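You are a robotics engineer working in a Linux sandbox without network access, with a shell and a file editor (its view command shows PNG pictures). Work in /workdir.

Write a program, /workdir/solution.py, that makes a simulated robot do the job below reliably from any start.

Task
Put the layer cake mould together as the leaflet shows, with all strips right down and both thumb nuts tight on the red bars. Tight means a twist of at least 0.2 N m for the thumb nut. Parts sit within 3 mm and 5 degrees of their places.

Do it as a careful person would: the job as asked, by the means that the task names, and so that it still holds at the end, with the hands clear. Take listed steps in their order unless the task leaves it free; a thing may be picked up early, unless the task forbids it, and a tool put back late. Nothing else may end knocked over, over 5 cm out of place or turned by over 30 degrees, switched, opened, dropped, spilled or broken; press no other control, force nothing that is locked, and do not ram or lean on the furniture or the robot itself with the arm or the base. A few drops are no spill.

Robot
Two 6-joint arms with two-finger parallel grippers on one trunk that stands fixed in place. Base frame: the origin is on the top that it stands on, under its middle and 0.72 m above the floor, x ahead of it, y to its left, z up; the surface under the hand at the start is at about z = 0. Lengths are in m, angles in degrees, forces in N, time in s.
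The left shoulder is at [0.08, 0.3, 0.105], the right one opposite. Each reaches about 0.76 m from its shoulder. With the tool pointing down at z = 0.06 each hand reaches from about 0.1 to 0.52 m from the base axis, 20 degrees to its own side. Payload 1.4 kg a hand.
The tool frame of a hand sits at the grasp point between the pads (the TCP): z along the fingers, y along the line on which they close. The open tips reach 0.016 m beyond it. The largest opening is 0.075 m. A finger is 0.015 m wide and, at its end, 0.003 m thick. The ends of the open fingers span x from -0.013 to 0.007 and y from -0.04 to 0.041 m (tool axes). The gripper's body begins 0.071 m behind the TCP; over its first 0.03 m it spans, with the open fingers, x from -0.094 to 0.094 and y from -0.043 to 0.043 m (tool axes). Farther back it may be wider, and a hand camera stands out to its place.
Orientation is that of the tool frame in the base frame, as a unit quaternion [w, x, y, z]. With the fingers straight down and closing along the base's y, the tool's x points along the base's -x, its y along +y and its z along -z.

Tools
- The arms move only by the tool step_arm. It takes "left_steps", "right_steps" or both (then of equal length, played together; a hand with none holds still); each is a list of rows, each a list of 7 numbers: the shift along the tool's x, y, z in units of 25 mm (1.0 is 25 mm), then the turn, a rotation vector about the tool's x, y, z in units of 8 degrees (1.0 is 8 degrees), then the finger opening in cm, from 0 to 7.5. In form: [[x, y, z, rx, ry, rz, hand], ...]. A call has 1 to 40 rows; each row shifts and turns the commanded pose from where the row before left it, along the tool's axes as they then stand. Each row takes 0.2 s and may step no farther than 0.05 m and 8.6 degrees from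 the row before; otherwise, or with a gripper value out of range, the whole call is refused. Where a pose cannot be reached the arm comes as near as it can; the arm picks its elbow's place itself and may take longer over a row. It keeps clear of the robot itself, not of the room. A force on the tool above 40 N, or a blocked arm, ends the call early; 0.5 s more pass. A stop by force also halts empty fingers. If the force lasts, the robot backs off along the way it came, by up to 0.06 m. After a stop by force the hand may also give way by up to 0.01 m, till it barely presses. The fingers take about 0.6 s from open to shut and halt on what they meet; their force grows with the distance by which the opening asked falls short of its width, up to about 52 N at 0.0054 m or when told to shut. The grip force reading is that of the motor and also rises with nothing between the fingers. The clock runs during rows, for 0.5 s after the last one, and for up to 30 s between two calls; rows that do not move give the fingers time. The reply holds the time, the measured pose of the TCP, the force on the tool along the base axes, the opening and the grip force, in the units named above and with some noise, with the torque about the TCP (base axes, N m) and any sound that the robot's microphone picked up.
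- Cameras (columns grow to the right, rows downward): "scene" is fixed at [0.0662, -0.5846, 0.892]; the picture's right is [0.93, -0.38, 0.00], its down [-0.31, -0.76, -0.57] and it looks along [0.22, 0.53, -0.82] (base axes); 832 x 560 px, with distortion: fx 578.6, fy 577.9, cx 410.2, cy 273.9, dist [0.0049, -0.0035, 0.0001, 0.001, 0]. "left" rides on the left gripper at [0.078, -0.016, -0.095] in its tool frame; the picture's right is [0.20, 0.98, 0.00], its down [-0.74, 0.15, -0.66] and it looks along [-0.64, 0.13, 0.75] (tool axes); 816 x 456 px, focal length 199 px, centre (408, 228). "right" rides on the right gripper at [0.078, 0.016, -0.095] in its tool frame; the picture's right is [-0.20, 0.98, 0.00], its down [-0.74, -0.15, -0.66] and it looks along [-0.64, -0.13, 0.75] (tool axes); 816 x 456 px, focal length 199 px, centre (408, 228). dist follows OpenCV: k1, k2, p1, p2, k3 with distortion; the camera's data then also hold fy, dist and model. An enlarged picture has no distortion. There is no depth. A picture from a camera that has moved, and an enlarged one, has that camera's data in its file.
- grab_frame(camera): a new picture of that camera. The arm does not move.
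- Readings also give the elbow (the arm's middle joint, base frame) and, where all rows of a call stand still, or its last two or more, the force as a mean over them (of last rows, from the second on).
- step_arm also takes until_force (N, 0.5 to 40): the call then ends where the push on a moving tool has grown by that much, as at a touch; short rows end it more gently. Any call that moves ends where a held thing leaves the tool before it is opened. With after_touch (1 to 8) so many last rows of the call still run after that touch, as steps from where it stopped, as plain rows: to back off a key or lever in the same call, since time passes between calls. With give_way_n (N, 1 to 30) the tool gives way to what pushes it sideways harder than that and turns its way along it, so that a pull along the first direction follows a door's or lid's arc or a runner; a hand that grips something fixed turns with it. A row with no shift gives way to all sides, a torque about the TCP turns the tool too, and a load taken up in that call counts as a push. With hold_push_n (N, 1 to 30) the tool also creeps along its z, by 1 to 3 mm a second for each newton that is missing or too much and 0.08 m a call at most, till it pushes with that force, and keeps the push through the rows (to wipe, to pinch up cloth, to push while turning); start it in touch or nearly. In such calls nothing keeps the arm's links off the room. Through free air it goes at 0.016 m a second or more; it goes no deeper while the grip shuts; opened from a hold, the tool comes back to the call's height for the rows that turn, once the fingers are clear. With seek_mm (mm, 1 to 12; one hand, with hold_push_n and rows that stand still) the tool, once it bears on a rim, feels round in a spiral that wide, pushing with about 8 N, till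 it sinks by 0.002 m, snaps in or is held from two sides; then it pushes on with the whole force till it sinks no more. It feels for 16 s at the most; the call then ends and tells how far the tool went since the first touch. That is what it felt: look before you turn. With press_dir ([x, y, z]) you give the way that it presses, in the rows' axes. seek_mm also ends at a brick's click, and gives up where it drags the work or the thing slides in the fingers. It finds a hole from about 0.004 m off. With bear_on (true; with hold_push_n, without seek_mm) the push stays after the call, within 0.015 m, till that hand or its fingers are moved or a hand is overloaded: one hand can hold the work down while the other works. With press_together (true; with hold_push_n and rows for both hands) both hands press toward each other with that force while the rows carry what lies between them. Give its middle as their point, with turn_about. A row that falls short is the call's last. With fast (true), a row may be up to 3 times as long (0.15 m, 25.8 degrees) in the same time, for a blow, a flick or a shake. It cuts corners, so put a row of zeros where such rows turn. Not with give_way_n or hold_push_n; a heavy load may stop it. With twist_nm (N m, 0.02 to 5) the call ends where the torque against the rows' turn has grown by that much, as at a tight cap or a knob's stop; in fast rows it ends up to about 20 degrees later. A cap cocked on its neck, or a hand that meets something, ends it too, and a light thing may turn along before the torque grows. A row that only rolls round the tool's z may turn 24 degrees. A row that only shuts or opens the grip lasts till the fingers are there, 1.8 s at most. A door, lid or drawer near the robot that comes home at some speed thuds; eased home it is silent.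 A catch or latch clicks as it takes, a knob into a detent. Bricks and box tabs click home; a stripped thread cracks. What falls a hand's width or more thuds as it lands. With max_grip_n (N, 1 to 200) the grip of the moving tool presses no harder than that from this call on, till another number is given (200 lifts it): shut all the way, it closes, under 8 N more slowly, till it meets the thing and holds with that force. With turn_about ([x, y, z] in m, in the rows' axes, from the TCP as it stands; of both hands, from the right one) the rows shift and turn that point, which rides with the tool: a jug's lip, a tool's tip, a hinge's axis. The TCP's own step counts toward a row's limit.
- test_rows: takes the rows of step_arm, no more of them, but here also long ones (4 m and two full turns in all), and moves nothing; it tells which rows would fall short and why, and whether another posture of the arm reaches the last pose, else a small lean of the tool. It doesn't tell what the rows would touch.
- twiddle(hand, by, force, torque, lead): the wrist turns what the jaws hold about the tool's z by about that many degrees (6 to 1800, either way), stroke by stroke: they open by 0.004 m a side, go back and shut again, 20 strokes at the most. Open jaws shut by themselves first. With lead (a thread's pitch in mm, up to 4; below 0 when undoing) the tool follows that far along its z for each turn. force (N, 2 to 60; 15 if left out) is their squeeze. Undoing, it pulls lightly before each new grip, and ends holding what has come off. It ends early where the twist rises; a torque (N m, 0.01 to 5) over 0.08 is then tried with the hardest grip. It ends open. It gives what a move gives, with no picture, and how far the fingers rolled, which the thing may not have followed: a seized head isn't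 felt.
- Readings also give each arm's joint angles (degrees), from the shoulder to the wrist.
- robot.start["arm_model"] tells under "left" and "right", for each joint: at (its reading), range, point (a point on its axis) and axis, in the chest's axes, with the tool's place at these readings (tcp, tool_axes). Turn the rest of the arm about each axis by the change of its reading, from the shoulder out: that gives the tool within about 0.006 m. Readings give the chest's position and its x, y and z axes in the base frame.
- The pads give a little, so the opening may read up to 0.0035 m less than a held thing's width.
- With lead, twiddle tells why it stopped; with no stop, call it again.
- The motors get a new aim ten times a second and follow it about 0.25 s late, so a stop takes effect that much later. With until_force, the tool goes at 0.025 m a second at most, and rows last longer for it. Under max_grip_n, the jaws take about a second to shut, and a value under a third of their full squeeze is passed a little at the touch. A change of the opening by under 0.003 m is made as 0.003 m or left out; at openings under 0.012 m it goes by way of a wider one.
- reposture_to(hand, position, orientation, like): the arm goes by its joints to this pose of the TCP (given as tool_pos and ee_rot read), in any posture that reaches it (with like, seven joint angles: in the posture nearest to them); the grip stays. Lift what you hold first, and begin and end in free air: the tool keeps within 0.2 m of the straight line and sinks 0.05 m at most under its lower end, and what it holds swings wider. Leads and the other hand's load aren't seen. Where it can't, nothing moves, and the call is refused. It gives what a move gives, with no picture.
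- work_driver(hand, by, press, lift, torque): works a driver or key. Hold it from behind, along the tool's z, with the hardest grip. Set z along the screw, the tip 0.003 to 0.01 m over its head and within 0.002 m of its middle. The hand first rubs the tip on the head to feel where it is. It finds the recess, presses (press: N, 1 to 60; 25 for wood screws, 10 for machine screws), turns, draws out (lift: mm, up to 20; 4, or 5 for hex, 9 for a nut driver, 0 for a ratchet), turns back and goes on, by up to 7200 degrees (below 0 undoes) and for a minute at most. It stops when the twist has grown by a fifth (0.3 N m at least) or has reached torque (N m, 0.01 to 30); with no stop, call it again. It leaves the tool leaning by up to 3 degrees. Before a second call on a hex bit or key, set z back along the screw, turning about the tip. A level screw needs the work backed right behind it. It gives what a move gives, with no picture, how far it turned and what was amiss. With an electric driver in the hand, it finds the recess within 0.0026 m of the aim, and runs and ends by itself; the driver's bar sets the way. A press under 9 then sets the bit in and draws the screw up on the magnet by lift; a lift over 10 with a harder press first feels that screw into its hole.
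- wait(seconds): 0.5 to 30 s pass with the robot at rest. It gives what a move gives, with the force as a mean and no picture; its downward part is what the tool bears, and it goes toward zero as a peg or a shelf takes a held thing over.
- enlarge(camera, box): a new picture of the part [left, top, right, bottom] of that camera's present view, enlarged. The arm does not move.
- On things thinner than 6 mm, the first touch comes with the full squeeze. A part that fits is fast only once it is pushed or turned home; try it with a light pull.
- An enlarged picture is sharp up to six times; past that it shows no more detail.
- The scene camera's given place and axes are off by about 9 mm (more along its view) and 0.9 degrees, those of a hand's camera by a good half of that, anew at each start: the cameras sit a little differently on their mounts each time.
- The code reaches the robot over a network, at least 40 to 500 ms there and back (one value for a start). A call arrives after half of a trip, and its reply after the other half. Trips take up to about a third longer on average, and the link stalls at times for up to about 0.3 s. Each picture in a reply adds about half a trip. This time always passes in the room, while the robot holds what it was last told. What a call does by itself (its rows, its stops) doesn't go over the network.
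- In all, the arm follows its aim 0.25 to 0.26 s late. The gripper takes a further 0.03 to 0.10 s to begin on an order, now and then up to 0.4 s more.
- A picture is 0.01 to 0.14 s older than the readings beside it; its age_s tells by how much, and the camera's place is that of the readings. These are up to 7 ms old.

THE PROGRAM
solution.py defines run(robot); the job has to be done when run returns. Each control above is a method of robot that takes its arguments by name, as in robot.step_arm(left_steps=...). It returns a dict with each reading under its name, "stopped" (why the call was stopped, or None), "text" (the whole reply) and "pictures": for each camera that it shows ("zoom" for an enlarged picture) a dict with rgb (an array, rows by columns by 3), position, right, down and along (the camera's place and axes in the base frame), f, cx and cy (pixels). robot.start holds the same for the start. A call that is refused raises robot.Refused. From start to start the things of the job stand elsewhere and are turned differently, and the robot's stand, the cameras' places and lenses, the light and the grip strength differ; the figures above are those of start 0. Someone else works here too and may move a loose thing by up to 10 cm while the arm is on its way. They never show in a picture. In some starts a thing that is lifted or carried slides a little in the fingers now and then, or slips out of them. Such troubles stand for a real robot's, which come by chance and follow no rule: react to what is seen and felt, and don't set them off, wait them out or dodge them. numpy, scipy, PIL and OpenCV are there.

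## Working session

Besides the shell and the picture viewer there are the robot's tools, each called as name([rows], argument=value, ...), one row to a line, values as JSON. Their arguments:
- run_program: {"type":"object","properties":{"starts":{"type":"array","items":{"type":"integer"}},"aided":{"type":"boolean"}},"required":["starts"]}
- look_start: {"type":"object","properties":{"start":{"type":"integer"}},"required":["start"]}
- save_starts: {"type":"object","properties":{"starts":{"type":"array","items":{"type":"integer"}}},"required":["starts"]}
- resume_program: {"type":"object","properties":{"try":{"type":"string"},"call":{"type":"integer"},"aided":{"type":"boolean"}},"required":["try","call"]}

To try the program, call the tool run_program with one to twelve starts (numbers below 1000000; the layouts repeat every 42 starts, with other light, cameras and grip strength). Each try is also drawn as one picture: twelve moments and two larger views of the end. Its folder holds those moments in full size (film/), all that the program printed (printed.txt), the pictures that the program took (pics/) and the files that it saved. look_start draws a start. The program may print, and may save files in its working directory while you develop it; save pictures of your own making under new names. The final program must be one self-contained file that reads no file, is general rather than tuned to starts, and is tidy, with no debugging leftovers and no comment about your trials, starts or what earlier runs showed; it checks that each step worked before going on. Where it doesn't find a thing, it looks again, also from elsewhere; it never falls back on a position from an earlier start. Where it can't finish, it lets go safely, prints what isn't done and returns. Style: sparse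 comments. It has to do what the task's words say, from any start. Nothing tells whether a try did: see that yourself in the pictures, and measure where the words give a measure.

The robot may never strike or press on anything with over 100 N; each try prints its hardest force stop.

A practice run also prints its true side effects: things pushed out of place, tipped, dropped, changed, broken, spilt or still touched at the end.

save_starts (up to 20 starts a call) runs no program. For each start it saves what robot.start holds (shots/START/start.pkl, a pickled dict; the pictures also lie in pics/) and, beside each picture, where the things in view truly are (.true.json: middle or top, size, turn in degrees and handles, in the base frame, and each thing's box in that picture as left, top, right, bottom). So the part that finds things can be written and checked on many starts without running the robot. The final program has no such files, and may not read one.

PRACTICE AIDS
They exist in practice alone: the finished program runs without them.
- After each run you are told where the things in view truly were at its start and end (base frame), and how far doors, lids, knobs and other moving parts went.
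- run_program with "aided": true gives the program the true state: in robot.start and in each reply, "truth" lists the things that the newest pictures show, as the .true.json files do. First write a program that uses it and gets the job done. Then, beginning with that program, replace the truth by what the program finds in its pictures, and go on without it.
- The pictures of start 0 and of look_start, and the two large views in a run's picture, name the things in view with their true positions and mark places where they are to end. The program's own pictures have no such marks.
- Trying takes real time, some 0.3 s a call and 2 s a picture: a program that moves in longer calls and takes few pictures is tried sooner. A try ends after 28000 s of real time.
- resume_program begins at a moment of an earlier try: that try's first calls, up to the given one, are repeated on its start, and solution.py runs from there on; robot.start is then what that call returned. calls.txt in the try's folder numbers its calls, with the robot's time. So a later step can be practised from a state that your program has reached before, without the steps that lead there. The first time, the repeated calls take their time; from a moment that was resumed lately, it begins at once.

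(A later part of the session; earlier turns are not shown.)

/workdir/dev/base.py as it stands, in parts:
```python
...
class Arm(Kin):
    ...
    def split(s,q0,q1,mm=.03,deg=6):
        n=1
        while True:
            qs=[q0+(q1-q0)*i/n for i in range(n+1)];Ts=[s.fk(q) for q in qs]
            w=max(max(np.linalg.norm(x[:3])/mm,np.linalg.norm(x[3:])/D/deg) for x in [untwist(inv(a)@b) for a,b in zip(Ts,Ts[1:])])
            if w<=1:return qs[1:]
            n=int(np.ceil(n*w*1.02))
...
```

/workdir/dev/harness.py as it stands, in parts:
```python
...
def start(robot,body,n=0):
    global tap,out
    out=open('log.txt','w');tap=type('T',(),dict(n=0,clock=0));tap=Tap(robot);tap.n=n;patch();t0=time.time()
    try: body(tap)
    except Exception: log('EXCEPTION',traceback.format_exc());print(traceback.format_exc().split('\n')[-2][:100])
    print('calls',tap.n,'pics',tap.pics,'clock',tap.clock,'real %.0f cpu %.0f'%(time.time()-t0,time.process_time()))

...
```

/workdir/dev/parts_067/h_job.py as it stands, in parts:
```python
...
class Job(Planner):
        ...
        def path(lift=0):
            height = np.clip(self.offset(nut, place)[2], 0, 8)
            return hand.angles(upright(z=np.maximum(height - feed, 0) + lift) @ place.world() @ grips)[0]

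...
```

View /workdir/tmp/m.png

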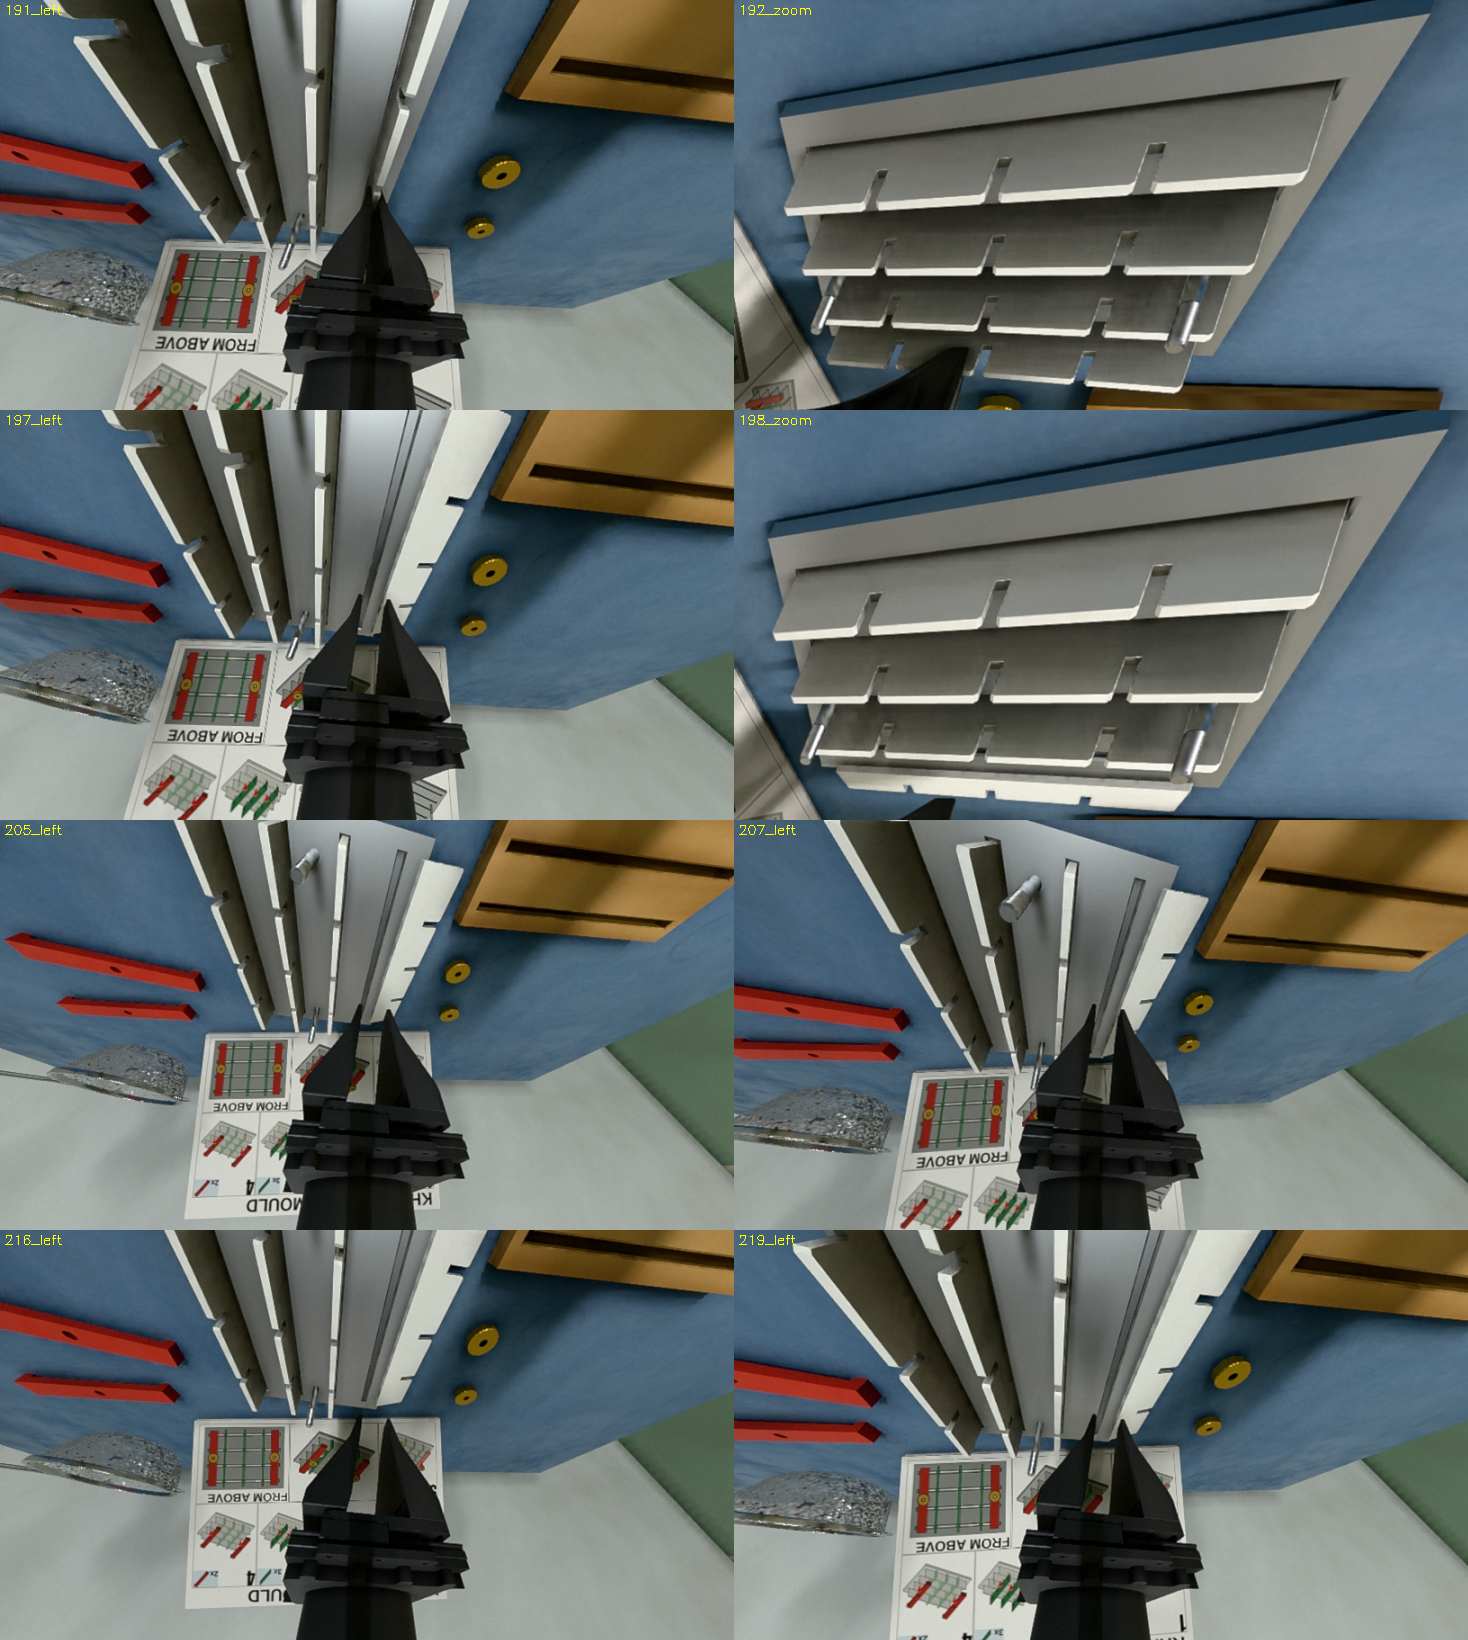

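```bash
cd /workdir; cat > solution.py <<'EOF'
import sys; sys.path.insert(0,'/workdir/dev')
import harness as H, core
def body(robot):
    np_=core.Job.next_part
    def next_part(job,parts,places):
        if parts[0].shape is core.CROSS: raise RuntimeError('enough')
        return np_(job,parts,places)
    core.Job.next_part=next_part
    core.run(robot)
def run(robot): H.start(robot,body)
EOF
cat dev/parts/f_bench.py
```

```text
# Seeing

ON_TABLE = spread(15, 15, 0.2, 0.1, 0.1, 12)
IN_SLOT = spread(0.7, 0.3, 0.15, 1, 0.1, 0.15)
SETTLING = spread(1, 1, 1, 1.5, 0.7, 0.5)   # of a part that is let go
DROPPED = spread(4, 2, 2.5, 4, 1.5, 0.7)    # of one that falls into a slot or a place
PROPPED = spread(8, 8, 2.5, 8, 1.5, 5)      # of a strip that falls over
LIKELY = 1.2                                # the least likeness at which a thing counts as seen


class Place(NamedTuple):
    """Where a part can rest: on a base, or with none on the table."""
    base: Body
    value: np.ndarray

    def world(self):
        return self.base.world() @ self.value if self.base else self.value


def rest(part, place):
    """How far above its place a part comes to rest: a nut slides only to the start of the thread."""
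    return 7 if part.shape is NUT and place.base else 0


class Bench:
    """The robot and the things, as far as they are known."""

    def __init__(self, robot):
        self.robot, self.belief, self.rng = robot, Belief(), np.random.default_rng(0)
        self.hands = [Hand(robot, self.belief, side) for side in ("left", "right")]
        picture = robot.start["pictures"]["scene"]
        self.scene = Camera(self.belief, "scene", picture, camera_pose(picture), spread(8, 8, 12, 0.7, 0.7, 0.7))
        self.loose = [Body(self.belief, shape) for shape in (PLATE, LONG_RACK, CROSS_RACK, BAR, BAR, NUT, NUT)]
        self.plate, long_rack, cross_rack = self.loose[:3]
        self.bars, self.nuts = self.loose[3:5], self.loose[5:]
        self.leaflet, self.leaflet_worth = Body(self.belief, LEAFLET), 0
        self.longs, self.crosses = (
            [Body(self.belief, shape, upright(0, y, SLOT_FLOOR), IN_SLOT, rack) for y in slots]
            for shape, slots, rack in ((LONG, LONG_SLOTS, long_rack), (CROSS, CROSS_SLOTS, cross_rack)))
        self.slots = {parts[0].shape: [Place(part.parent, part.value) for part in parts]
                      for parts in (self.longs, self.crosses)}
        self.places = {shape: [Place(self.plate, value) for value in values] for shape, values in (
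            (LONG, upright(0, GROOVES, GROOVE_FLOOR)), (CROSS, upright(NOTCHES, 0, DECK, np.pi / 2)),
            (BAR, upright(STUDS, 0, 47, np.pi / 2)), (NUT, upright(STUDS, 0, 63)))}
        self.active = self.watcher = self.overview = None
        self.setbacks = []   # tool poses at which a step went wrong

    def other(self, hand):
        return self.hands[hand is self.hands[0]]

    def bodies(self):
        return [body for body in (*self.loose, self.leaflet, *self.longs, *self.crosses) if body.known()]

    def view(self, camera, box=None, depth=np.inf):
        if box is None:
            picture = self.robot.grab_frame(camera=camera.name)["pictures"][camera.name]
        else:
            picture = self.robot.enlarge(camera=camera.name, box=box)["pictures"]["zoom"]
        view = View(camera, picture, depth)
        ball = np.vstack([circle(1, 0, 8), circle(0.7, 0.7, 6), circle(0.7, -0.7, 6)])
        for hand in self.hands:
            if camera is hand.camera:
                view.hide(mapped(hand.tool.world(), grid((-80, 5), (-62, 62), (-72, -100))))
            else:
                for centre, radius in zip(*hand.spheres(hand.arm.q)):
                    view.hide(centre + 0.9 * radius * ball)
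        return view

    def hide_fingers(self, view):
        for hand in self.hands:
            for points in hand.finger_points(hand.gap):
                view.hide(mapped(hand.tool.world(), points))
        return view

    def blur(self, view, body):
        """By how many pixels the body may lie off its believed place in the view."""
        trials = self.rng.multivariate_normal(np.zeros(6), body.doubt_from(view.camera), 60, method="eigh")
        local = mapped(body.seen_from(view.camera) @ twist(trials), body.shape.boxes.mean(1))
        pixels = np.clip(view.pixels(local), -view.size, 2 * view.size)
        return norm(pixels.std(0), axis=1).max()

    def guise(self, body):
        """The body's shape, with the red of the bars that cover it."""
        shape = copy(body.shape)
        shape.patches = list(shape.patches)
        for bar in self.bars:
            if bar.parent is body:
                shape.patch(mapped(bar.value, BAR.patches[0][0]), {RED: 0.5})
        return shape

    def align(self, view, body):
        cov = 2 * body.doubt_from(view.camera)
        errors = view.best_match(self.guise(body), body.world(), cov, self.rng)
        self.belief.measure(body.jacobian_from(view.camera), errors, spread(2, 2, 2, 1, 1, 1))

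    def parts_on(self, body):
        return [part for part in self.bodies() if part.parent is body]

    def occupant(self, shape, place):
        return next((part for part in self.parts_on(place.base) if part.shape is shape
                     and norm(part.value[:2, 3] - place.value[:2, 3]) < 12), None)

    def vacancies(self, part):
        """The free places and slots that would take a part."""
        return [place for place in self.places.get(part.shape, []) + self.slots.get(part.shape, [])
                if place.base.known() and self.occupant(part.shape, place) in (None, part)]

    def confirm(self, view, body):
        """Fits the body with what sits on it. Gives the fit if the view bears it out."""
        saved, parts, blur = self.belief.save(), self.parts_on(body), self.blur(view, body)
        if body.parent is None and blur > 5:
            self.align(view, body)
        fit = fit_edges([view], [body, *parts], self.bodies(), np.clip(1.5 * self.blur(view, body), 2.5, 4))
        if fit.support(body, parts) > np.interp(blur, (2, 10), (0.4, 0.5)) + max(0, fit.surprise - 40) / 500:
            return fit
        self.belief.restore(saved)
        return None

    def track(self, views, part, usual, rare, enough=0.64):
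        """Fits a part that has shifted by the usual sigmas or, from several guesses, by the rare."""
        part.loosen(usual)
        saved = self.belief.save()
        fit = fit_edges(views, [part], self.bodies(), 3)
        if fit.support(part) > enough and fit.surprise < 8:
            return True
        best = fit.support(part) + 0.04, self.belief.save()
        self.belief.restore(saved)
        part.loosen(rare)
        saved = self.belief.save()
        for guess in self.rng.normal(size=(25, 6)) * rare * np.linspace(0, 1.5, 25)[:, None] ** 0.5:
            self.belief.restore(saved)
            part.nudge(guess)
            support = fit_edges(views, [part], self.bodies(), 4).support(part)
            if support > best[0]:
                best = support, self.belief.save()
        self.belief.restore(best[1] if best[0] > 0.45 else saved)
        return best[0] > 0.45

    def search(self, view, body):
        """Looks for a body all over the view."""
        twins = [other.world()[:3, 3] for other in self.bodies() if other.shape.proper is body.shape]
        saved, guise = self.belief.save(), self.guise(body)
        for likeness, place in view.candidates(guise, self.rng):
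            if likeness > LIKELY and all(norm(place[:2, 3] - twin[:2]) > 22 for twin in twins):
                if place[:3, 0] @ body.last[:3, 0] < 0:
                    place = place @ upright(yaw=np.pi)
                body.reset(place, ON_TABLE)
                # Where it lies depends on where the camera really is.
                errors = body.doubt_from(view.camera).diagonal()[:2]
                body.loosen(np.r_[np.sqrt(errors), 0, 0, 0, 0])
                self.belief.measure(body.jacobian_from(view.camera)[:2], np.zeros(2), (10, 10))
                if self.confirm(view, body) and view.likeness(guise, body.world()) > 1:
                    return True
                self.belief.restore(saved)
        return False

    def level(self, place):
        """The height of what lies under a pose: the plate, a strip holder or the table."""
        return max((body.shape.height for body in self.bodies() if body.shape in (PLATE, LONG_RACK, CROSS_RACK)
                    and (abs((inv(body.world()) @ place)[:2, 3]) < body.shape.boxes[0, 1, :2]).all()), default=0)

    def guesses(self, view, part):
        """Shapes, bases, poses and sigmas to try for a part that has got lost."""
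        for place in self.vacancies(part):
            if norm(place.world()[:2, 3] - part.last[:2, 3]) < 120:
                for shift in (upright(z=rest(part, place)), *upright(0, (-7, 0, 7), RACK_TOP - SLOT_FLOOR)):
                    yield part.shape, place.base, place.value @ shift, DROPPED
                if part.shape is LONG and place.base is self.plate:   # its colour doesn't tell it from the plate
                    for y, yaw in grid((-22, 22), (0, np.pi)):
                        yield FLAT_LONG, None, place.world() @ upright(0, y, DECK - GROOVE_FLOOR, yaw), PROPPED
        view = view.without(body for body in self.bodies() if body.shape.proper in (part.shape, LEAFLET))
        for shape, level in FALLS[part.shape]:
            for likeness, place in view.candidates(shape, self.rng, level)[:2]:
                if likeness > 0.8 and self.level(place) == level:
                    for turn in upright(yaw=(0, np.pi)):
                        yield shape, None, place @ turn, PROPPED if part.shape in self.slots else ON_TABLE

    def locate(self, views, part, enough, hints=()):
        """Looks for a part that has got lost: where it could stand, and lying on any side."""
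        saved = self.belief.save()
        best = enough, part.shape, None, saved
        for part.shape, part.parent, value, sigmas in [*hints, *self.guesses(views[0], part)]:
            part.reset(value, sigmas)
            fit = fit_edges(views, [part], self.bodies(), 4)
            seen = sum(len(outline.points) for outline in fit.outlines)
            way = norm(part.world()[:2, 3] - part.last[:2, 3])
            worth = fit.support(part) - fit.surprise / 300 - 10 / (seen + 1) - min(way, 200) / 2000
            self.note("guess", part, fit, worth)
            if worth > best[0]:
                best = worth, part.shape, part.parent, self.belief.save()
            self.belief.restore(saved)
        _, part.shape, part.parent, saved = best
        self.belief.restore(saved)

    def find_leaflet(self, view):
        """The leaflet is only kept clear of, so one good view is enough, best from a well known place."""
        bonus = 0.3 * (self.plate.known() and self.blur(view, self.plate) < 3)
        for likeness, place in view.candidates(LEAFLET, self.rng):
            facing = place[:2, 0] @ place[:2, 3]
            if facing > 350 and likeness > max(LIKELY, self.leaflet_worth - bonus):
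                self.leaflet.parent, self.leaflet_worth = self.scene, likeness + bonus
                self.leaflet.value = inv(self.scene.world()) @ place

    def scan(self, view):
        """Checks the things that are known and looks for the others. Gone is what has left bare table."""
        things = [body for body in self.loose if body.parent is None]
        for body in filter(Body.known, things):
            pixels = view.pixels(mapped(body.seen_from(view.camera), body.shape.patches[0][0]))
            shown, bare = view.lookup(view.hidden, pixels, 1) == 0, view.lookup(view.label, pixels, OTHER) == TABLE
            if shown.mean() > 0.5 and not self.confirm(view, body) and bare.mean() > 0.3:
                body.forget()
        for body in things:
            if not body.known() and not body.handled:
                self.search(view, body)
        self.find_leaflet(view)

    def fit_fingers(self, hand):
        """Finds how the camera sits on the hand from where it sees the open fingers."""
        view, saved, results = self.view(hand.camera), self.belief.save(), []
        for shift in ((0, 0, 0), (0, 7, 0), (0, -7, 0), (5, 0, 5), (-5, 0, -5)):
            hand.camera.value = pose(shift) @ hand.camera.value
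            outlines = fit_edges([view], hand.fingers, [], 8).outlines
            results.append((sum(outline.weights.mean() for outline in outlines) / 2, self.belief.save()))
            self.belief.restore(saved)
        support, saved = max(results, key=lambda result: result[0])
        if support > 0.55:
            self.belief.restore(saved)
            fit_edges([self.view(hand.camera, [306, 150, 510, 264])], hand.fingers, [], 3)
            hand.camera.loosen(spread(0.2, 0.2, 0.2, 0.05, 0.05, 0.05))
        return support > 0.55
```

run_program(starts=[138], aided=true)

```text
start 138: the program ran to its end; ended at 325 s after 214 calls; force stops 0; side effects: none; picture: runs/068_start138/film.png
truly, at the start (base frame, m): mould base plate middle [0.406, 0.06, 0.039], turned -6.0 degrees; long mould strip middle [0.22, 0.319, 0.031], turned -90.0 degrees; long mould strip middle [0.26, 0.32, 0.031], turned -90.0 degrees; long mould strip middle [0.3, 0.32, 0.031], turned -90.0 degrees; long mould strip middle [0.34, 0.32, 0.031], turned -90.0 degrees; cross mould strip middle [0.222, -0.263, 0.029], turned -86.0 degrees; cross mould strip middle [0.262, -0.261, 0.029], turned -86.0 degrees; cross mould strip middle [0.302, -0.258, 0.029], turned -86.0 degrees; clamp bar middle [0.44, -0.177, 0.008], turned -104.0 degrees; clamp bar middle [0.519, -0.231, 0.008], turned 88.0 degrees; thumb nut middle [0.495, 0.264, 0.008], turned -29.0 degrees; thumb nut middle [0.416, 0.238, 0.008], turned -80.0 degrees; long strip holder middle [0.28, 0.32, 0.011], turned -90.0 degrees; cross strip holder middle [0.262, -0.261, 0.011], turned -86.0 degrees; sieve middle [0.67, -0.39, 0.046], turned -100.0 degrees; leaflet middle [0.667, 0.052, 0.133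], turned -86.0 degrees
truly, at the end (base frame, m): mould base plate middle [0.406, 0.06, 0.039], turned -6.0 degrees; long mould strip middle [0.413, 0.127, 0.031], turned 174.0 degrees; long mould strip middle [0.398, -0.007, 0.031], turned 174.0 degrees; long mould strip middle [0.408, 0.083, 0.031], turned 174.0 degrees; long mould strip middle [0.403, 0.038, 0.031], turned 174.0 degrees; cross mould strip middle [0.222, -0.263, 0.029], turned -86.0 degrees; cross mould strip middle [0.262, -0.261, 0.029], turned -86.0 degrees; cross mould strip middle [0.302, -0.258, 0.029], turned -86.0 degrees; clamp bar middle [0.44, -0.177, 0.008], turned -104.0 degrees; clamp bar middle [0.519, -0.231, 0.008], turned 88.0 degrees; thumb nut middle [0.495, 0.264, 0.008], turned -29.0 degrees; thumb nut middle [0.416, 0.238, 0.008], turned -80.0 degrees; long strip holder middle [0.279, 0.32, 0.011], turned -90.0 degrees; cross strip holder middle [0.262, -0.261, 0.011], turned -86.0 degrees
calls 214 pics 70 clock 324.6 real 378 cpu 107
```

```bash
cd /workdir; cp dev/solution_067.py solution.py; ls runs | tail -2; grep -nE "PRINT|SNAPSHOT|lowered|seen|released|located|guesses|plan |TRACK|NOT" runs/068_start138/log.txt | cut -c1-250
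```

```text
067_start162
068_start138
26:[  20   27.1]   CONFIRM-NOT left clamp bar blur 1.2 sup 0.02 chi 51 moved [ 0.  0.  0. -0.  0.  0.] c0.02/244
27:[  20   27.1]   CONFIRM-NOT left clamp bar blur 1.0 sup 0.10 chi 1 moved [ 0.  0. -0.  0.  0.  0.] c0.10/182
35:[  23   33.2]   CONFIRM-NOT left base plate blur 3.5 sup 0.31 chi 205 moved [-0. -0.  0. -0. -0.  0.] b0.31/986
36:[  23   33.2]   CONFIRM-NOT left clamp bar blur 1.4 sup 0.20 chi 101 moved [ 0.  0. -0.  0. -0.  0.] c0.20/247
37:[  23   33.2]   CONFIRM-NOT left clamp bar blur 1.7 sup 0.16 chi 9 moved [ 0. -0.  0. -0. -0.  0.] c0.16/247
38:[  23   33.2]   CONFIRM-NOT left thumb nut blur 4.0 sup 0.04 chi 0 moved [ 0.  0.  0.  0. -0. -0.] t0.04/114
39:[  23   33.2]   CONFIRM-NOT left thumb nut blur 2.9 sup 0.00 chi 1 moved [ 0.  0.  0.  0. -0.  0.] t0.00/117
52:[  30   43.8]   CONFIRM-NOT right thumb nut blur 0.8 sup 0.30 chi 0 moved [-0.  0.  0.  0. -0. -0.] t0.30/121
53:[  30   43.8]   CONFIRM-NOT right thumb nut blur 0.9 sup 0.24 chi 1 moved [ 0.  0.  0.  0.  0. -0.] t0.24/124
60:[  33   49.1]   CONFIRM-NOT right clamp bar blur 0.5 sup 0.17 chi 1 moved [ 0.  0.  0.  0. -0. -0.] c0.17/112
86:[  39   58.6] plan LONG 1.20 left lean 10 [18.75  0.   43.72] to base plate [  0.  -67.5   9. ]
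87:[  39   58.6] SNAPSHOT install
88:[  39   58.6] plan LONG 1.20 left lean 10 [18.75  0.   43.72] to base plate [  0.  -67.5   9. ]
108:[  58   93.5]   TRACK-WIDE long strip moved [-1.62  0.17 -1.24  0.14  0.17 -0.26] 0.71/143 0.49/309
113:[  62  104.0]   TRACK-WIDE long strip moved [ 0.18  0.01 -0.72 -0.04 -0.41  0.02] 0.73/143 0.61/309
119:[  67  116.3] lowered long strip off [ 0.27 -0.96 -0.62 -0.21 -0.27  0.04] F [ 5.5 -5.1  2. ] gap 4.1
121:[  68  117.7] lowered long strip off [ 0.86 -0.68 -0.36  0.05 -0.1   0.07] F [ 5.9 -5.   3.2] gap 4.1
125:[  70  117.7] seen long strip off [ 0.28 -0.58 -0.22  0.02  0.11  0.12] F [ 5.9 -5.   3.2] gap 4.1 truth [0.398, -0.007, 0.032] 174.0 1 [0.009, 0.055]
131:[  75  122.3] released long strip off [ 0.32 -0.07 -0.29  0.12 -0.18 -0.02] F [-1.   1.7 -2. ] gap 20.2 truth [0.398, -0.007, 0.031] 174.0 0 [0.009, 0.053]
132:[  75  122.3] plan LONG 0.97 left lean 5 [17.63  0.   43.91] to base plate [  0.  -22.5   9. ]
133:[  75  122.3] SNAPSHOT install
134:[  75  122.3] plan LONG 0.97 left lean 5 [17.63  0.   43.91] to base plate [  0.  -22.5   9. ]
166:[ 104  169.1] lowered long strip off [ 0.09 -0.7   0.29 -0.01  0.01  0.15] F [ 5.  -4.3 -0.5] gap 4.1
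168:[ 105  171.1] lowered long strip off [ 0.57  0.13 -0.56  0.3   0.12 -0.01] F [ 6.7 -5.   7.4] gap 4.1
172:[ 107  171.1] seen long strip off [ 0.29 -0.   -0.56  0.27 -0.21  0.09] F [ 6.7 -5.   7.4] gap 4.1 truth [0.403, 0.038, 0.031] 174.0 0 [0.009, 0.053]
178:[ 112  175.9] released long strip off [ 0.3  -0.06 -0.17 -0.26 -0.13  0.07] F [-6.1  4.3 -2.1] gap 20.2 truth [0.403, 0.038, 0.031] 174.0 0 [0.009, 0.053]
179:[ 112  175.9] plan LONG 0.86 left lean 5 [17.63  0.   43.91] to base plate [ 0.  22.5  9. ]
180:[ 112  175.9] SNAPSHOT install
181:[ 112  175.9] plan LONG 0.86 left lean 5 [17.63  0.   43.91] to base plate [ 0.  22.5  9. ]
204:[ 132  206.8] PRINT Once more: stopped in row 10 (left hand): the held thing left the tool; the commanded pose is now the measured one
205:[ 132  206.8] SNAPSHOT recover
207:[ 135  209.9] SNAPSHOT install
225:[ 144  221.0]   guesses 0.76 LONG@ 0.84/248+0.75/252 chi4 [411.  69.  32.] t1 | 0.32 LONG@ 0.69/240+0.22/270 chi24 [411. 110.  27.] t12
226:[ 144  221.0] located LONG base plate [411.38  69.43  31.97] tilt 1 truth ([0.413, 0.082, 0.033], 1)
227:[ 145  221.0]   guesses 0.76 LONG@ 0.82/254+0.76/256 chi1 [412.  69.  32.] t0 | 0.55 LONG@ 0.48/315+0.75/319 chi15 [409.  66.  34.] t8
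228:[ 145  221.0] located LONG base plate [411.58  69.34  31.84] tilt 0 truth ([0.413, 0.082, 0.033], 1)
236:[ 148  233.7] plan LONG 1.98 left lean 10 [25.25 -0.   43.72] to base plate [ 0.  22.5  9. ]
259:[ 168  260.6]   TRACK-WIDE long strip moved [ 2.68  0.28 -4.4   0.11 -3.22  0.18] 0.71/129 0.68/224
261:[ 169  267.8] lowered long strip off [ 0.16  1.06  0.38  0.05 -0.08  0.35] F [-7.4  4.2 -0.8] gap 4.1
263:[ 170  269.6] lowered long strip off [-0.48 -0.65 -1.17  0.09 -0.24  0.05] F [ 5.  -2.7  7.3] gap 4.1
267:[ 172  269.6] seen long strip off [-0.59  0.41 -1.24  0.02  0.33  0.27] F [ 5.  -2.7  7.3] gap 4.1 truth [0.408, 0.083, 0.031] 174.0 0 [0.009, 0.053]
273:[ 177  274.3] released long strip off [-0.59  0.27 -0.6  -0.09  0.17  0.17] F [-4.2  2.9 -2.3] gap 20.2 truth [0.408, 0.083, 0.031] 174.0 0 [0.009, 0.053]
274:[ 177  274.3] plan LONG 0.88 left lean 5 [-14.37   0.    43.91] to base plate [ 0.  67.5  9. ]
275:[ 177  274.3] SNAPSHOT install
276:[ 177  274.3] plan LONG 0.88 left lean 5 [-14.37   0.    43.91] to base plate [ 0.  67.5  9. ]
304:[ 201  310.0] lowered long strip off [-0.47 -1.42 -0.69 -0.24  0.13  0.17] F [ 5.7 -3.   2. ] gap 4.1
306:[ 202  312.2] lowered long strip off [ 0.84  0.3  -1.64 -0.04  0.11 -0.04] F [ 7.6 -2.5  8.2] gap 4.1
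310:[ 204  312.2] seen long strip off [ 0.49 -0.45 -1.62  0.   -0.2   0.15] F [ 7.6 -2.5  8.2] gap 4.1 truth [0.413, 0.127, 0.031] 174.0 0 [0.009, 0.053]
316:[ 209  317.2] released long strip off [ 0.57 -0.29 -0.73 -0.12 -0.13  0.12] F [-2.2  1.2 -3. ] gap 20.2 truth [0.413, 0.127, 0.031] 174.0 0 [0.009, 0.053]
317:[ 209  317.2] PRINT Giving up: enough
323:[ 214  324.6] PRINT Not done: 3 of the 3 cross strips.
324:[ 214  324.6] PRINT Not done: 2 of the 2 clamp bars.
325:[ 214  324.6] PRINT Not done: 2 of the 2 thumb nuts.
```

```bash
cd /workdir; cmp solution.py dev/solution_067.py && echo same; cat > solution.py <<'EOF'
def run(robot):
    for cam in ("left","right"):
        r=robot.grab_frame(camera=cam)
    print({k:v for k,v in r.items() if k.startswith('left_')})
    for t in r['truth']:
        if 'long mould' in t['name'] or 'plate' in t['name']: print({k:v for k,v in t.items() if k not in('box','handles')})
EOF
```

```text
same
```

resume_program(try="067_start138", call=164, aided=true)

```text
start 138: the program ran to its end; ended at 243 s after 2 calls; force stops 0; side effects: chan long is still touched; picture: runs/069_start138/film.png
truly, at the start (base frame, m): mould base plate middle [0.406, 0.06, 0.039], turned -6.0 degrees; long mould strip middle [0.22, 0.319, 0.031], turned -90.0 degrees; long mould strip middle [0.26, 0.32, 0.031], turned -90.0 degrees; long mould strip middle [0.3, 0.32, 0.031], turned -90.0 degrees; long mould strip middle [0.34, 0.32, 0.031], turned -90.0 degrees; cross mould strip middle [0.222, -0.263, 0.029], turned -86.0 degrees; cross mould strip middle [0.262, -0.261, 0.029], turned -86.0 degrees; cross mould strip middle [0.302, -0.258, 0.029], turned -86.0 degrees; clamp bar middle [0.44, -0.177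, 0.008], turned -104.0 degrees; clamp bar middle [0.519, -0.231, 0.008], turned 88.0 degrees; thumb nut middle [0.495, 0.264, 0.008], turned -29.0 degrees; thumb nut middle [0.416, 0.238, 0.008], turned -80.0 degrees; long strip holder middle [0.28, 0.32, 0.011], turned -90.0 degrees; cross strip holder middle [0.262, -0.261, 0.011], turned -86.0 degrees; sieve middle [0.67, -0.39, 0.046], turned -100.0 degrees; leaflet middle [0.667, 0.052, 0.133], turned -86.0 degrees
truly, at the end (base frame, m): mould base plate middle [0.406, 0.06, 0.039], turned -6.0 degrees; long mould strip middle [0.413, 0.127, 0.031], turned 174.0 degrees; long mould strip middle [0.403, 0.038, 0.031], turned 174.0 degrees; long mould strip middle [0.399, -0.007, 0.031], turned 174.0 degrees; long mould strip middle [0.408, 0.083, 0.031], turned 174.0 degrees; cross mould strip middle [0.222, -0.263, 0.029], turned -86.0 degrees; cross mould strip middle [0.262, -0.261, 0.029], turned -86.0 degrees; cross mould strip middle [0.302, -0.258, 0.029], turned -86.0 degrees; clamp bar middle [0.44, -0.177, 0.008], turned -104.0 degrees; clamp bar middle [0.519, -0.231, 0.008], turned 88.0 degrees; thumb nut middle [0.495, 0.264, 0.008], turned -29.0 degrees; thumb nut middle [0.416, 0.238, 0.008], turned -80.0 degrees; leaflet middle [0.667, 0.052, 0.133], turned -86.0 degrees; long strip holder middle [0.279, 0.32, 0.011], turned -90.0 degrees; cross strip holder middle [0.262, -0.261, 0.011], turned -86.0 degrees; sieve middle [0.67, -0.39, 0.046], turned -100.0 degrees
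{}
{'name': 'mould base plate', 'centre': [0.406, 0.06, 0.039], 'size': [0.23, 0.18, 0.077], 'yaw': -6.0, 'tilt': 0, 'foot_top_z': [0.0, 0.077]}
{'name': 'long mould strip', 'centre': [0.413, 0.127, 0.031], 'size': [0.204, 0.005, 0.044], 'yaw': 174.0, 'tilt': 0, 'foot_top_z': [0.009, 0.053]}
{'name': 'long mould strip', 'centre': [0.403, 0.038, 0.031], 'size': [0.204, 0.005, 0.044], 'yaw': 174.0, 'tilt': 0, 'foot_top_z': [0.009, 0.053]}
{'name': 'long mould strip', 'centre': [0.399, -0.007, 0.031], 'size': [0.204, 0.005, 0.044], 'yaw': 174.0, 'tilt': 0, 'foot_top_z': [0.009, 0.053]}
{'name': 'long mould strip', 'centre': [0.408, 0.083, 0.031], 'size': [0.204, 0.005, 0.044], 'yaw': 174.0, 'tilt': 0, 'foot_top_z': [0.009, 0.053]}
```

```bash
cd /workdir; cp dev/solution_067.py solution.py; ls runs | tail -2; cat dev/parts/b_shapes.py | sed -n 1,208p
```

```text
068_start138
069_start138
# Shapes

class Shape:
    """Edges to fit, boxes that hide and block, and patches whose colours tell the thing."""

    def __init__(self, name, height, *colours):
        self.name, self.height, self.colours = name, height, colours
        self.points, self.tangents = np.zeros((2, 0, 3))
        self.boxes = np.zeros((0, 2, 3))
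        self.rods, self.patches, self.obstacles = [], [], []
        self.proper, self.side = self, np.eye(4)

    def edge(self, a, b, step=3.0):
        a, run = np.array(a, float), np.subtract(b, a)
        count = max(1, round(norm(run) / step))
        shares = np.arange(1, count + 1)[:, None] / (count + 1)
        self.points = np.vstack([self.points, a + shares * run])
        self.tangents = np.vstack([self.tangents, np.tile(run / norm(run), (count, 1))])

    def rim(self, x0, x1, y0, y1, z, end_step=3.0):
        for x, y in ((x0, y0), (x1, y1)):
            self.edge((x0, y, z), (x1, y, z))
            self.edge((x, y0, z), (x, y1, z), end_step)

    def ring(self, radius, z, count):
        self.points = np.vstack([self.points, circle(radius, z, count)])
        self.tangents = np.vstack([self.tangents, np.cross((0, 0, 1), circle(1, 0, count))])

    def box(self, x0, x1, y0, y1, z0, z1):
        self.boxes = np.concatenate([self.boxes, [[(x0, y0, z0), (x1, y1, z1)]]])

    def bounds(self):
        """The boxes to keep clear of."""
        return self.obstacles or [(self.boxes[:, 0].min(0), self.boxes[:, 1].max(0))]

    def patch(self, points, worth):
        self.patches.append((points, np.array([worth.get(c, 0.0) for c in range(OTHER + 1)])))

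    def on_table(self, inside, around, others=None, ground=(TABLE,)):
        self.patch(inside, {**dict.fromkeys(ground, -2), **dict.fromkeys(self.colours, 1), **(others or {})})
        self.patch(around, {**dict.fromkeys(ground, 1), **dict.fromkeys(self.colours, -2)})

    def rolled(self, degrees, middle, x, y, height):
        """The shape as it lies when it has fallen over, with its height middle over the origin."""
        shape = Shape(self.name, height, *self.colours)
        side = pose((0, 0, height / 2), rotation((degrees * DEG, 0, 0))) @ upright(z=-middle)
        shape.points, shape.tangents = mapped(side, self.points), self.tangents @ side[:3, :3].T
        shape.boxes, shape.proper, shape.side = np.sort(mapped(side, self.boxes), axis=1), self, side
        shape.on_table(np.vstack([border(x - 3, y - 3, height - 2), border(x / 2, y / 3, height - 2)]),
                       border(x + 8, y + 8, 0.6 * height, 16), ground=(TABLE, WOOD, BRASS))
        return shape

    def edges_from(self, eye):
        """All edge points and tangents, with the outlines of the rods as seen from eye."""
        points, tangents = [self.points], [self.tangents]
        for x, radius, z0, z1 in self.rods:
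            dx, dy = eye[0] - x, eye[1]
            if np.hypot(dx, dy) > 2 * radius:
                opening = np.arccos(radius / np.hypot(dx, dy))
                for angle in np.arctan2(dy, dx) + np.array([opening, -opening]):
                    points.append(grid(x + radius * np.cos(angle), radius * np.sin(angle),
                                       np.arange(z0, z1, 2)))
                    tangents.append(0 * points[-1] + (0, 0, 1))
        return np.vstack(points), np.vstack(tangents)


GROOVES, NOTCHES, STUDS = (-67.5, -22.5, 22.5, 67.5), (-56, 0, 56), (-88, 88)
LONG_SLOTS, CROSS_SLOTS = (-60, -20, 20, 60), (-40, 0, 40)
SLOT_FLOOR, RACK_TOP, GROOVE_FLOOR, DECK, STUD_TOP = 9, 21, 9, 13, 77


def plate_shape():
    shape = Shape("base plate", DECK, PALE)
    shape.rim(-115, 115, -90, 90, DECK)
    shape.box(-115, 115, -90, 90, 3, DECK)
    for y in GROOVES:
        shape.rim(-104.5, 104.5, y - 4.3, y + 4.3, DECK, 1.5)
    for x in STUDS:
        shape.rods.append((x, 4, DECK + 3, STUD_TOP - 3))
        shape.box(x - 2.7, x + 2.7, -2.7, 2.7, DECK, STUD_TOP)
    shape.obstacles = [shape.boxes[0], *(shape.boxes[1:] + [[-3], [3]])]
    shape.on_table(np.vstack([border(110, 85, DECK), border(60, 45, DECK, 6)]),
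                   border(123, 98, 7, 16), {WOOD: -2})
    return shape


def rack_shape(name, x, y, strips, strangers):
    shape = Shape(name, RACK_TOP, WOOD, BRASS)
    shape.rim(-x, x, -y, y, RACK_TOP)
    shape.box(-x, x, -y, y, 0, RACK_TOP)
    for corner in grid((-x, x), (-y, y)):
        shape.edge((*corner, 2), (*corner, RACK_TOP))
    shape.on_table(np.vstack([border(x - 5, y - 5, RACK_TOP), border(x / 2, y / 2, RACK_TOP, 6)]),
                   border(x + 10, y + 10, 10, 16), {strips: 0.7, strangers: -2})
    return shape


def long_strip_shape():
    shape = Shape("long strip", 44, PALE)
    shape.box(-102, 102, -2.5, 2.5, 0, 24)
    for a, b in np.reshape([-102, *np.add.outer(NOTCHES, (-3, 3)).flat, 102], (-1, 2)):
        shape.box(a, b, -2.5, 2.5, 24, 42)
        shape.box(a + 2, b - 2, -2.5, 2.5, 42, 44)
        for x, y in ((a, -2.5), (b, 2.5)):
            shape.edge((a + 2, y, 44), (b - 2, y, 44))
            shape.edge((x, -2.5, 42), (x, 2.5, 42), 1.5)
        for x, y in grid((a, b), (-2.5, 2.5)):
            shape.edge((x, y, 0 if abs(x) == 102 else 24), (x, y, 42), 2)
    for y in (-2.5, 2.5):
        shape.edge((-102, y, 0), (102, y, 0))
    return shape


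def cross_strip_shape():
    shape = Shape("cross strip", 40, GREEN)
    shape.box(-83, 83, -2.5, 2.5, 20, 40)
    shape.rim(-83, 83, -2.5, 2.5, 40, 1)
    for a, b in np.reshape([-83, *np.add.outer(GROOVES, (-3, 3)).flat, 83], (-1, 2)):
        shape.box(a, b, -2.5, 2.5, 0, 20)
        for y in (-2.5, 2.5):
            shape.edge((a + 2, y, 0), (b - 2, y, 0))
        for x, y in grid((a, b), (-2.5, 2.5)):
            shape.edge((x, y, 2), (x, y, 40 if abs(x) == 83 else 20), 2)
    return shape


def bar_shape():
    shape = Shape("clamp bar", 16, RED)
    shape.rim(-80, 80, -11, 11, 16, 1.5)
    for z in (6, 16):
        shape.ring(4.6, z, 20)
    shape.box(-80, 80, -11, 11, 6, 16)
    for side in (-1, 1):
        foot = *sorted((side * 70.5, side * 80)), -11, 11, 0
        shape.box(*foot, 6)
        shape.rim(*foot, 2)
        shape.edge((-70, side * 11, 6), (70, side * 11, 6))
    for corner in grid((-80, 80), (-11, 11)):
        shape.edge((*corner, 0), (*corner, 16), 2)
    shape.on_table(border(77, 8, 13), border(88, 19, 10))
    return shape


def nut_shape():
    shape = Shape("thumb nut", 16, BRASS, WOOD)
    shape.ring(14.5, 15.5, 48)
    shape.ring(4.1, 16, 24)
    shape.ring(14.5, 5, 48)
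    shape.ring(8.8, 0, 24)
    shape.ring(4.1, 0, 24)
    shape.rods.append((0, 14.7, 6, 15))
    for x, y in ((10, 10), (13.4, 5), (5, 13.4)):
        shape.box(-x, x, -y, y, 5, 15.4)
    shape.box(-6, 6, -6, 6, 0, 5)
    shape.on_table(np.vstack([circle(12, 13, 16), circle(12, 8, 8)]), circle(24, 10, 24))
    return shape


def leaflet_shape():
    """Its origin is the middle of its front foot, and it leans back along x."""
    shape = Shape("leaflet", 0, PALE)
    for z in range(0, 260, 20):
        shape.box(z / 2, 193, -210, 210, z, z + 25)
    shape.obstacles = list(shape.boxes)
    for z in (5, 260):
        shape.edge((z / 2, -210, z), (z / 2, 210, z))
    sheet = grid(0, np.linspace(-200, 200, 16), (8, 40, 120, 250))
    sheet[:, 0] = sheet[:, 2] / 2
    shape.on_table(sheet, np.vstack([grid((-10, -25), np.linspace(-200, 200, 16), 0),
                                     grid((10, 40, 70), (-260, -230, 230, 260), 0)]))
    return shape


def finger_shape(side):
    shape = Shape("finger", 0, DARK)
    corners = FINGER * (1, side, 1)
    for a, b, step in ((0, 1, 4), (1, 2, 3), (3, 4, 1), (4, 5, 3), (5, 6, 3)):
        shape.edge(corners[a], corners[b], step)
    return shape


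def finger_skin():
    """Points all over a finger, so close that no stud fits between them."""
    z, share = grid(range(-58, 0, 7), np.linspace(0, 1, 8)).T
    back = np.interp(z, (-60, -37, 13), (-55, -51.5, -7))
    thickness = np.interp(z, (-60, -39, -12.6, 14.5), (24.7, 18.5, 7.4, 2.5))
    return np.vstack([np.c_[back + share * (6 - back), thickness, z], np.c_[back, share * thickness, z][::2],
                      grid(range(-92, -54, 7), range(0, 29, 7), -49), finger_shape(1).points[::2], FINGER, HEEL])


# A finger's corners in the tool frame, with y counted outward from its pad.
FINGER = np.array([(-51.5, 2.2, -36.8), (-6.9, -0.4, 13), (4, 0.2, 15.5), (6, -0.2, 13.6),
                   (6, 2.5, 14.5), (5.9, 7.4, -12.6), (5.9, 18.5, -39), (4.7, 24.7, -60),
                   (6.3, 2.9, -53.5), (2, 26, -67), (-55, 3, -60), (-50, 22, -60)])
HEEL = grid((-92, -20), (0, 28), (-49, -70))
SKIN = finger_skin()
PLATE, BAR, NUT, LEAFLET = plate_shape(), bar_shape(), nut_shape(), leaflet_shape()
LONG, CROSS = long_strip_shape(), cross_strip_shape()
LONG_RACK = rack_shape("long strip holder", 113, 77, PALE, GREEN)
CROSS_RACK = rack_shape("cross strip holder", 94, 57, GREEN, PALE)
FLAT_LONG, FLAT_CROSS = LONG.rolled(90, 22, 102, 22, 5), CROSS.rolled(90, 20, 83, 20, 5)
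TIPPED_BAR, UPTURNED_BAR = BAR.rolled(90, 11, 80, 5, 22), BAR.rolled(180, 8, 80, 11, 16)
TIPPED_NUT, UPTURNED_NUT = NUT.rolled(90, 8, 12, 8, 30), NUT.rolled(180, 8, 12, 12, 16)
# How a part may lie when it has fallen, and on what level.
FALLS = {LONG: ((FLAT_LONG, 0), (FLAT_LONG, RACK_TOP)), CROSS: ((FLAT_CROSS, 0), (FLAT_CROSS, RACK_TOP)),
         BAR: ((BAR, 0), (TIPPED_BAR, 0), (UPTURNED_BAR, 0)), NUT: ((NUT, 0), (TIPPED_NUT, 0), (UPTURNED_NUT, 0))}
```

```bash
cd /workdir; cat > solution.py <<'EOF'
def run(robot):
    s=robot.start
    print(s['text'][:700].split('right_tool')[0], s['stopped'])
    r=robot.grab_frame(camera="left")
    print({k:v for k,v in r.items() if k.startswith('left_')})
    robot.enlarge(camera="left",box=[300,130,540,330])
    for t in r['truth']:
        if 'long mould' in t['name'] and t['centre'][1]>0.1: print({k:v for k,v in t.items() if k not in('box','handles')})
EOF
```

```text
(no output)
```

resume_program(try="067_start138", call=162, aided=true)

```text
start 138: the program ran to its end; ended at 243 s after 2 calls; force stops 0; side effects: chan long is still touched; picture: runs/070_start138/film.png
truly, at the start (base frame, m): mould base plate middle [0.406, 0.06, 0.039], turned -6.0 degrees; long mould strip middle [0.22, 0.319, 0.031], turned -90.0 degrees; long mould strip middle [0.26, 0.32, 0.031], turned -90.0 degrees; long mould strip middle [0.3, 0.32, 0.031], turned -90.0 degrees; long mould strip middle [0.34, 0.32, 0.031], turned -90.0 degrees; cross mould strip middle [0.222, -0.263, 0.029], turned -86.0 degrees; cross mould strip middle [0.262, -0.261, 0.029], turned -86.0 degrees; cross mould strip middle [0.302, -0.258, 0.029], turned -86.0 degrees; clamp bar middle [0.44, -0.177, 0.008], turned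 -104.0 degrees; clamp bar middle [0.519, -0.231, 0.008], turned 88.0 degrees; thumb nut middle [0.495, 0.264, 0.008], turned -29.0 degrees; thumb nut middle [0.416, 0.238, 0.008], turned -80.0 degrees; long strip holder middle [0.28, 0.32, 0.011], turned -90.0 degrees; cross strip holder middle [0.262, -0.261, 0.011], turned -86.0 degrees; sieve middle [0.67, -0.39, 0.046], turned -100.0 degrees; leaflet middle [0.667, 0.052, 0.133], turned -86.0 degrees
truly, at the end (base frame, m): mould base plate middle [0.406, 0.06, 0.039], turned -6.0 degrees; long mould strip middle [0.413, 0.127, 0.031], turned 174.0 degrees; long mould strip middle [0.403, 0.038, 0.031], turned 174.0 degrees; long mould strip middle [0.399, -0.007, 0.031], turned 174.0 degrees; long mould strip middle [0.408, 0.083, 0.031], turned 174.0 degrees; cross mould strip middle [0.222, -0.263, 0.029], turned -86.0 degrees; cross mould strip middle [0.262, -0.261, 0.029], turned -86.0 degrees; cross mould strip middle [0.302, -0.258, 0.029], turned -86.0 degrees; clamp bar middle [0.44, -0.177, 0.008], turned -104.0 degrees; clamp bar middle [0.519, -0.231, 0.008], turned 88.0 degrees; thumb nut middle [0.495, 0.264, 0.008], turned -29.0 degrees; thumb nut middle [0.416, 0.238, 0.008], turned -80.0 degrees; leaflet middle [0.667, 0.052, 0.133], turned -86.0 degrees; long strip holder middle [0.279, 0.32, 0.011], turned -90.0 degrees; cross strip holder middle [0.262, -0.261, 0.011], turned -86.0 degrees; sieve middle [0.67, -0.39, 0.046], turned -100.0 degrees
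clock: 242.5
left_tool_pos: [0.4286, 0.1289, 0.0522]
left_ee_rot: [0.02, 0.054, 0.998, 0.014]
left_ft_force: [7.7, -3.4, 5.3]
left_wrist_torque: [0.02, 0.15, -0.05]
left_finger_gap: 0.0041
left_grip_force: 51.4
left_joint angles: [24.0, 40.0, 0.0, 66.8, 71.7, 92.3, 17.7]
left_elbow: [0.2329, 0.2229, 0.307]
 None
{}
{'name': 'long mould strip', 'centre': [0.413, 0.127, 0.031], 'size': [0.204, 0.005, 0.044], 'yaw': 174.0, 'tilt': 0, 'foot_top_z': [0.009, 0.053]}
```

resume_program(try="067_start138", call=165, aided=true)

```text
start 138: the program ran to its end; ended at 249 s after 2 calls; force stops 0; side effects: chan long is still touched; picture: runs/071_start138/film.png
truly, at the start (base frame, m): mould base plate middle [0.406, 0.06, 0.039], turned -6.0 degrees; long mould strip middle [0.22, 0.319, 0.031], turned -90.0 degrees; long mould strip middle [0.26, 0.32, 0.031], turned -90.0 degrees; long mould strip middle [0.3, 0.32, 0.031], turned -90.0 degrees; long mould strip middle [0.34, 0.32, 0.031], turned -90.0 degrees; cross mould strip middle [0.222, -0.263, 0.029], turned -86.0 degrees; cross mould strip middle [0.262, -0.261, 0.029], turned -86.0 degrees; cross mould strip middle [0.302, -0.258, 0.029], turned -86.0 degrees; clamp bar middle [0.44, -0.177, 0.008], turned -104.0 degrees; clamp bar middle [0.519, -0.231, 0.008], turned 88.0 degrees; thumb nut middle [0.495, 0.264, 0.008], turned -29.0 degrees; thumb nut middle [0.416, 0.238, 0.008], turned -80.0 degrees; long strip holder middle [0.28, 0.32, 0.011], turned -90.0 degrees; cross strip holder middle [0.262, -0.261, 0.011], turned -86.0 degrees; sieve middle [0.67, -0.39, 0.046], turned -100.0 degrees; leaflet middle [0.667, 0.052, 0.133], turned -86.0 degrees
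truly, at the end (base frame, m): mould base plate middle [0.406, 0.06, 0.039], turned -6.0 degrees; long mould strip middle [0.413, 0.127, 0.031], turned 174.0 degrees; long mould strip middle [0.403, 0.038, 0.031], turned 174.0 degrees; long mould strip middle [0.399, -0.007, 0.031], turned 174.0 degrees; long mould strip middle [0.408, 0.083, 0.031], turned 174.0 degrees; cross mould strip middle [0.222, -0.263, 0.029], turned -86.0 degrees; cross mould strip middle [0.262, -0.261, 0.029], turned -86.0 degrees; cross mould strip middle [0.302, -0.258, 0.029], turned -86.0 degrees; clamp bar middle [0.44, -0.177, 0.008], turned -104.0 degrees; clamp bar middle [0.519, -0.231, 0.008], turned 88.0 degrees; thumb nut middle [0.495, 0.264, 0.008], turned -29.0 degrees; thumb nut middle [0.416, 0.238, 0.008], turned -80.0 degrees; leaflet middle [0.667, 0.052, 0.133], turned -86.0 degrees; long strip holder middle [0.279, 0.32, 0.011], turned -90.0 degrees; cross strip holder middle [0.262, -0.261, 0.011], turned -86.0 degrees; sieve middle [0.67, -0.39, 0.046], turned -100.0 degrees
clock: 249.0
left_tool_pos: [0.4288, 0.1292, 0.0524]
left_ee_rot: [0.02, 0.054, 0.998, 0.014]
left_ft_force: [-0.3, -0.3, -0.5]
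left_wrist_torque: [0.03, -0.01, -0.04]
left_finger_gap: 0.0041
left_grip_force: 51.4
left_joint angles: [23.9, 40.0, 0.0, 66.8, 71.7, 92.3, 17.7]
left_elbow: [0.2329, 0.2229, 0.307]
 None
{}
{'name': 'long mould strip', 'centre': [0.413, 0.127, 0.031], 'size': [0.204, 0.005, 0.044], 'yaw': 174.0, 'tilt': 0, 'foot_top_z': [0.009, 0.053]}
```

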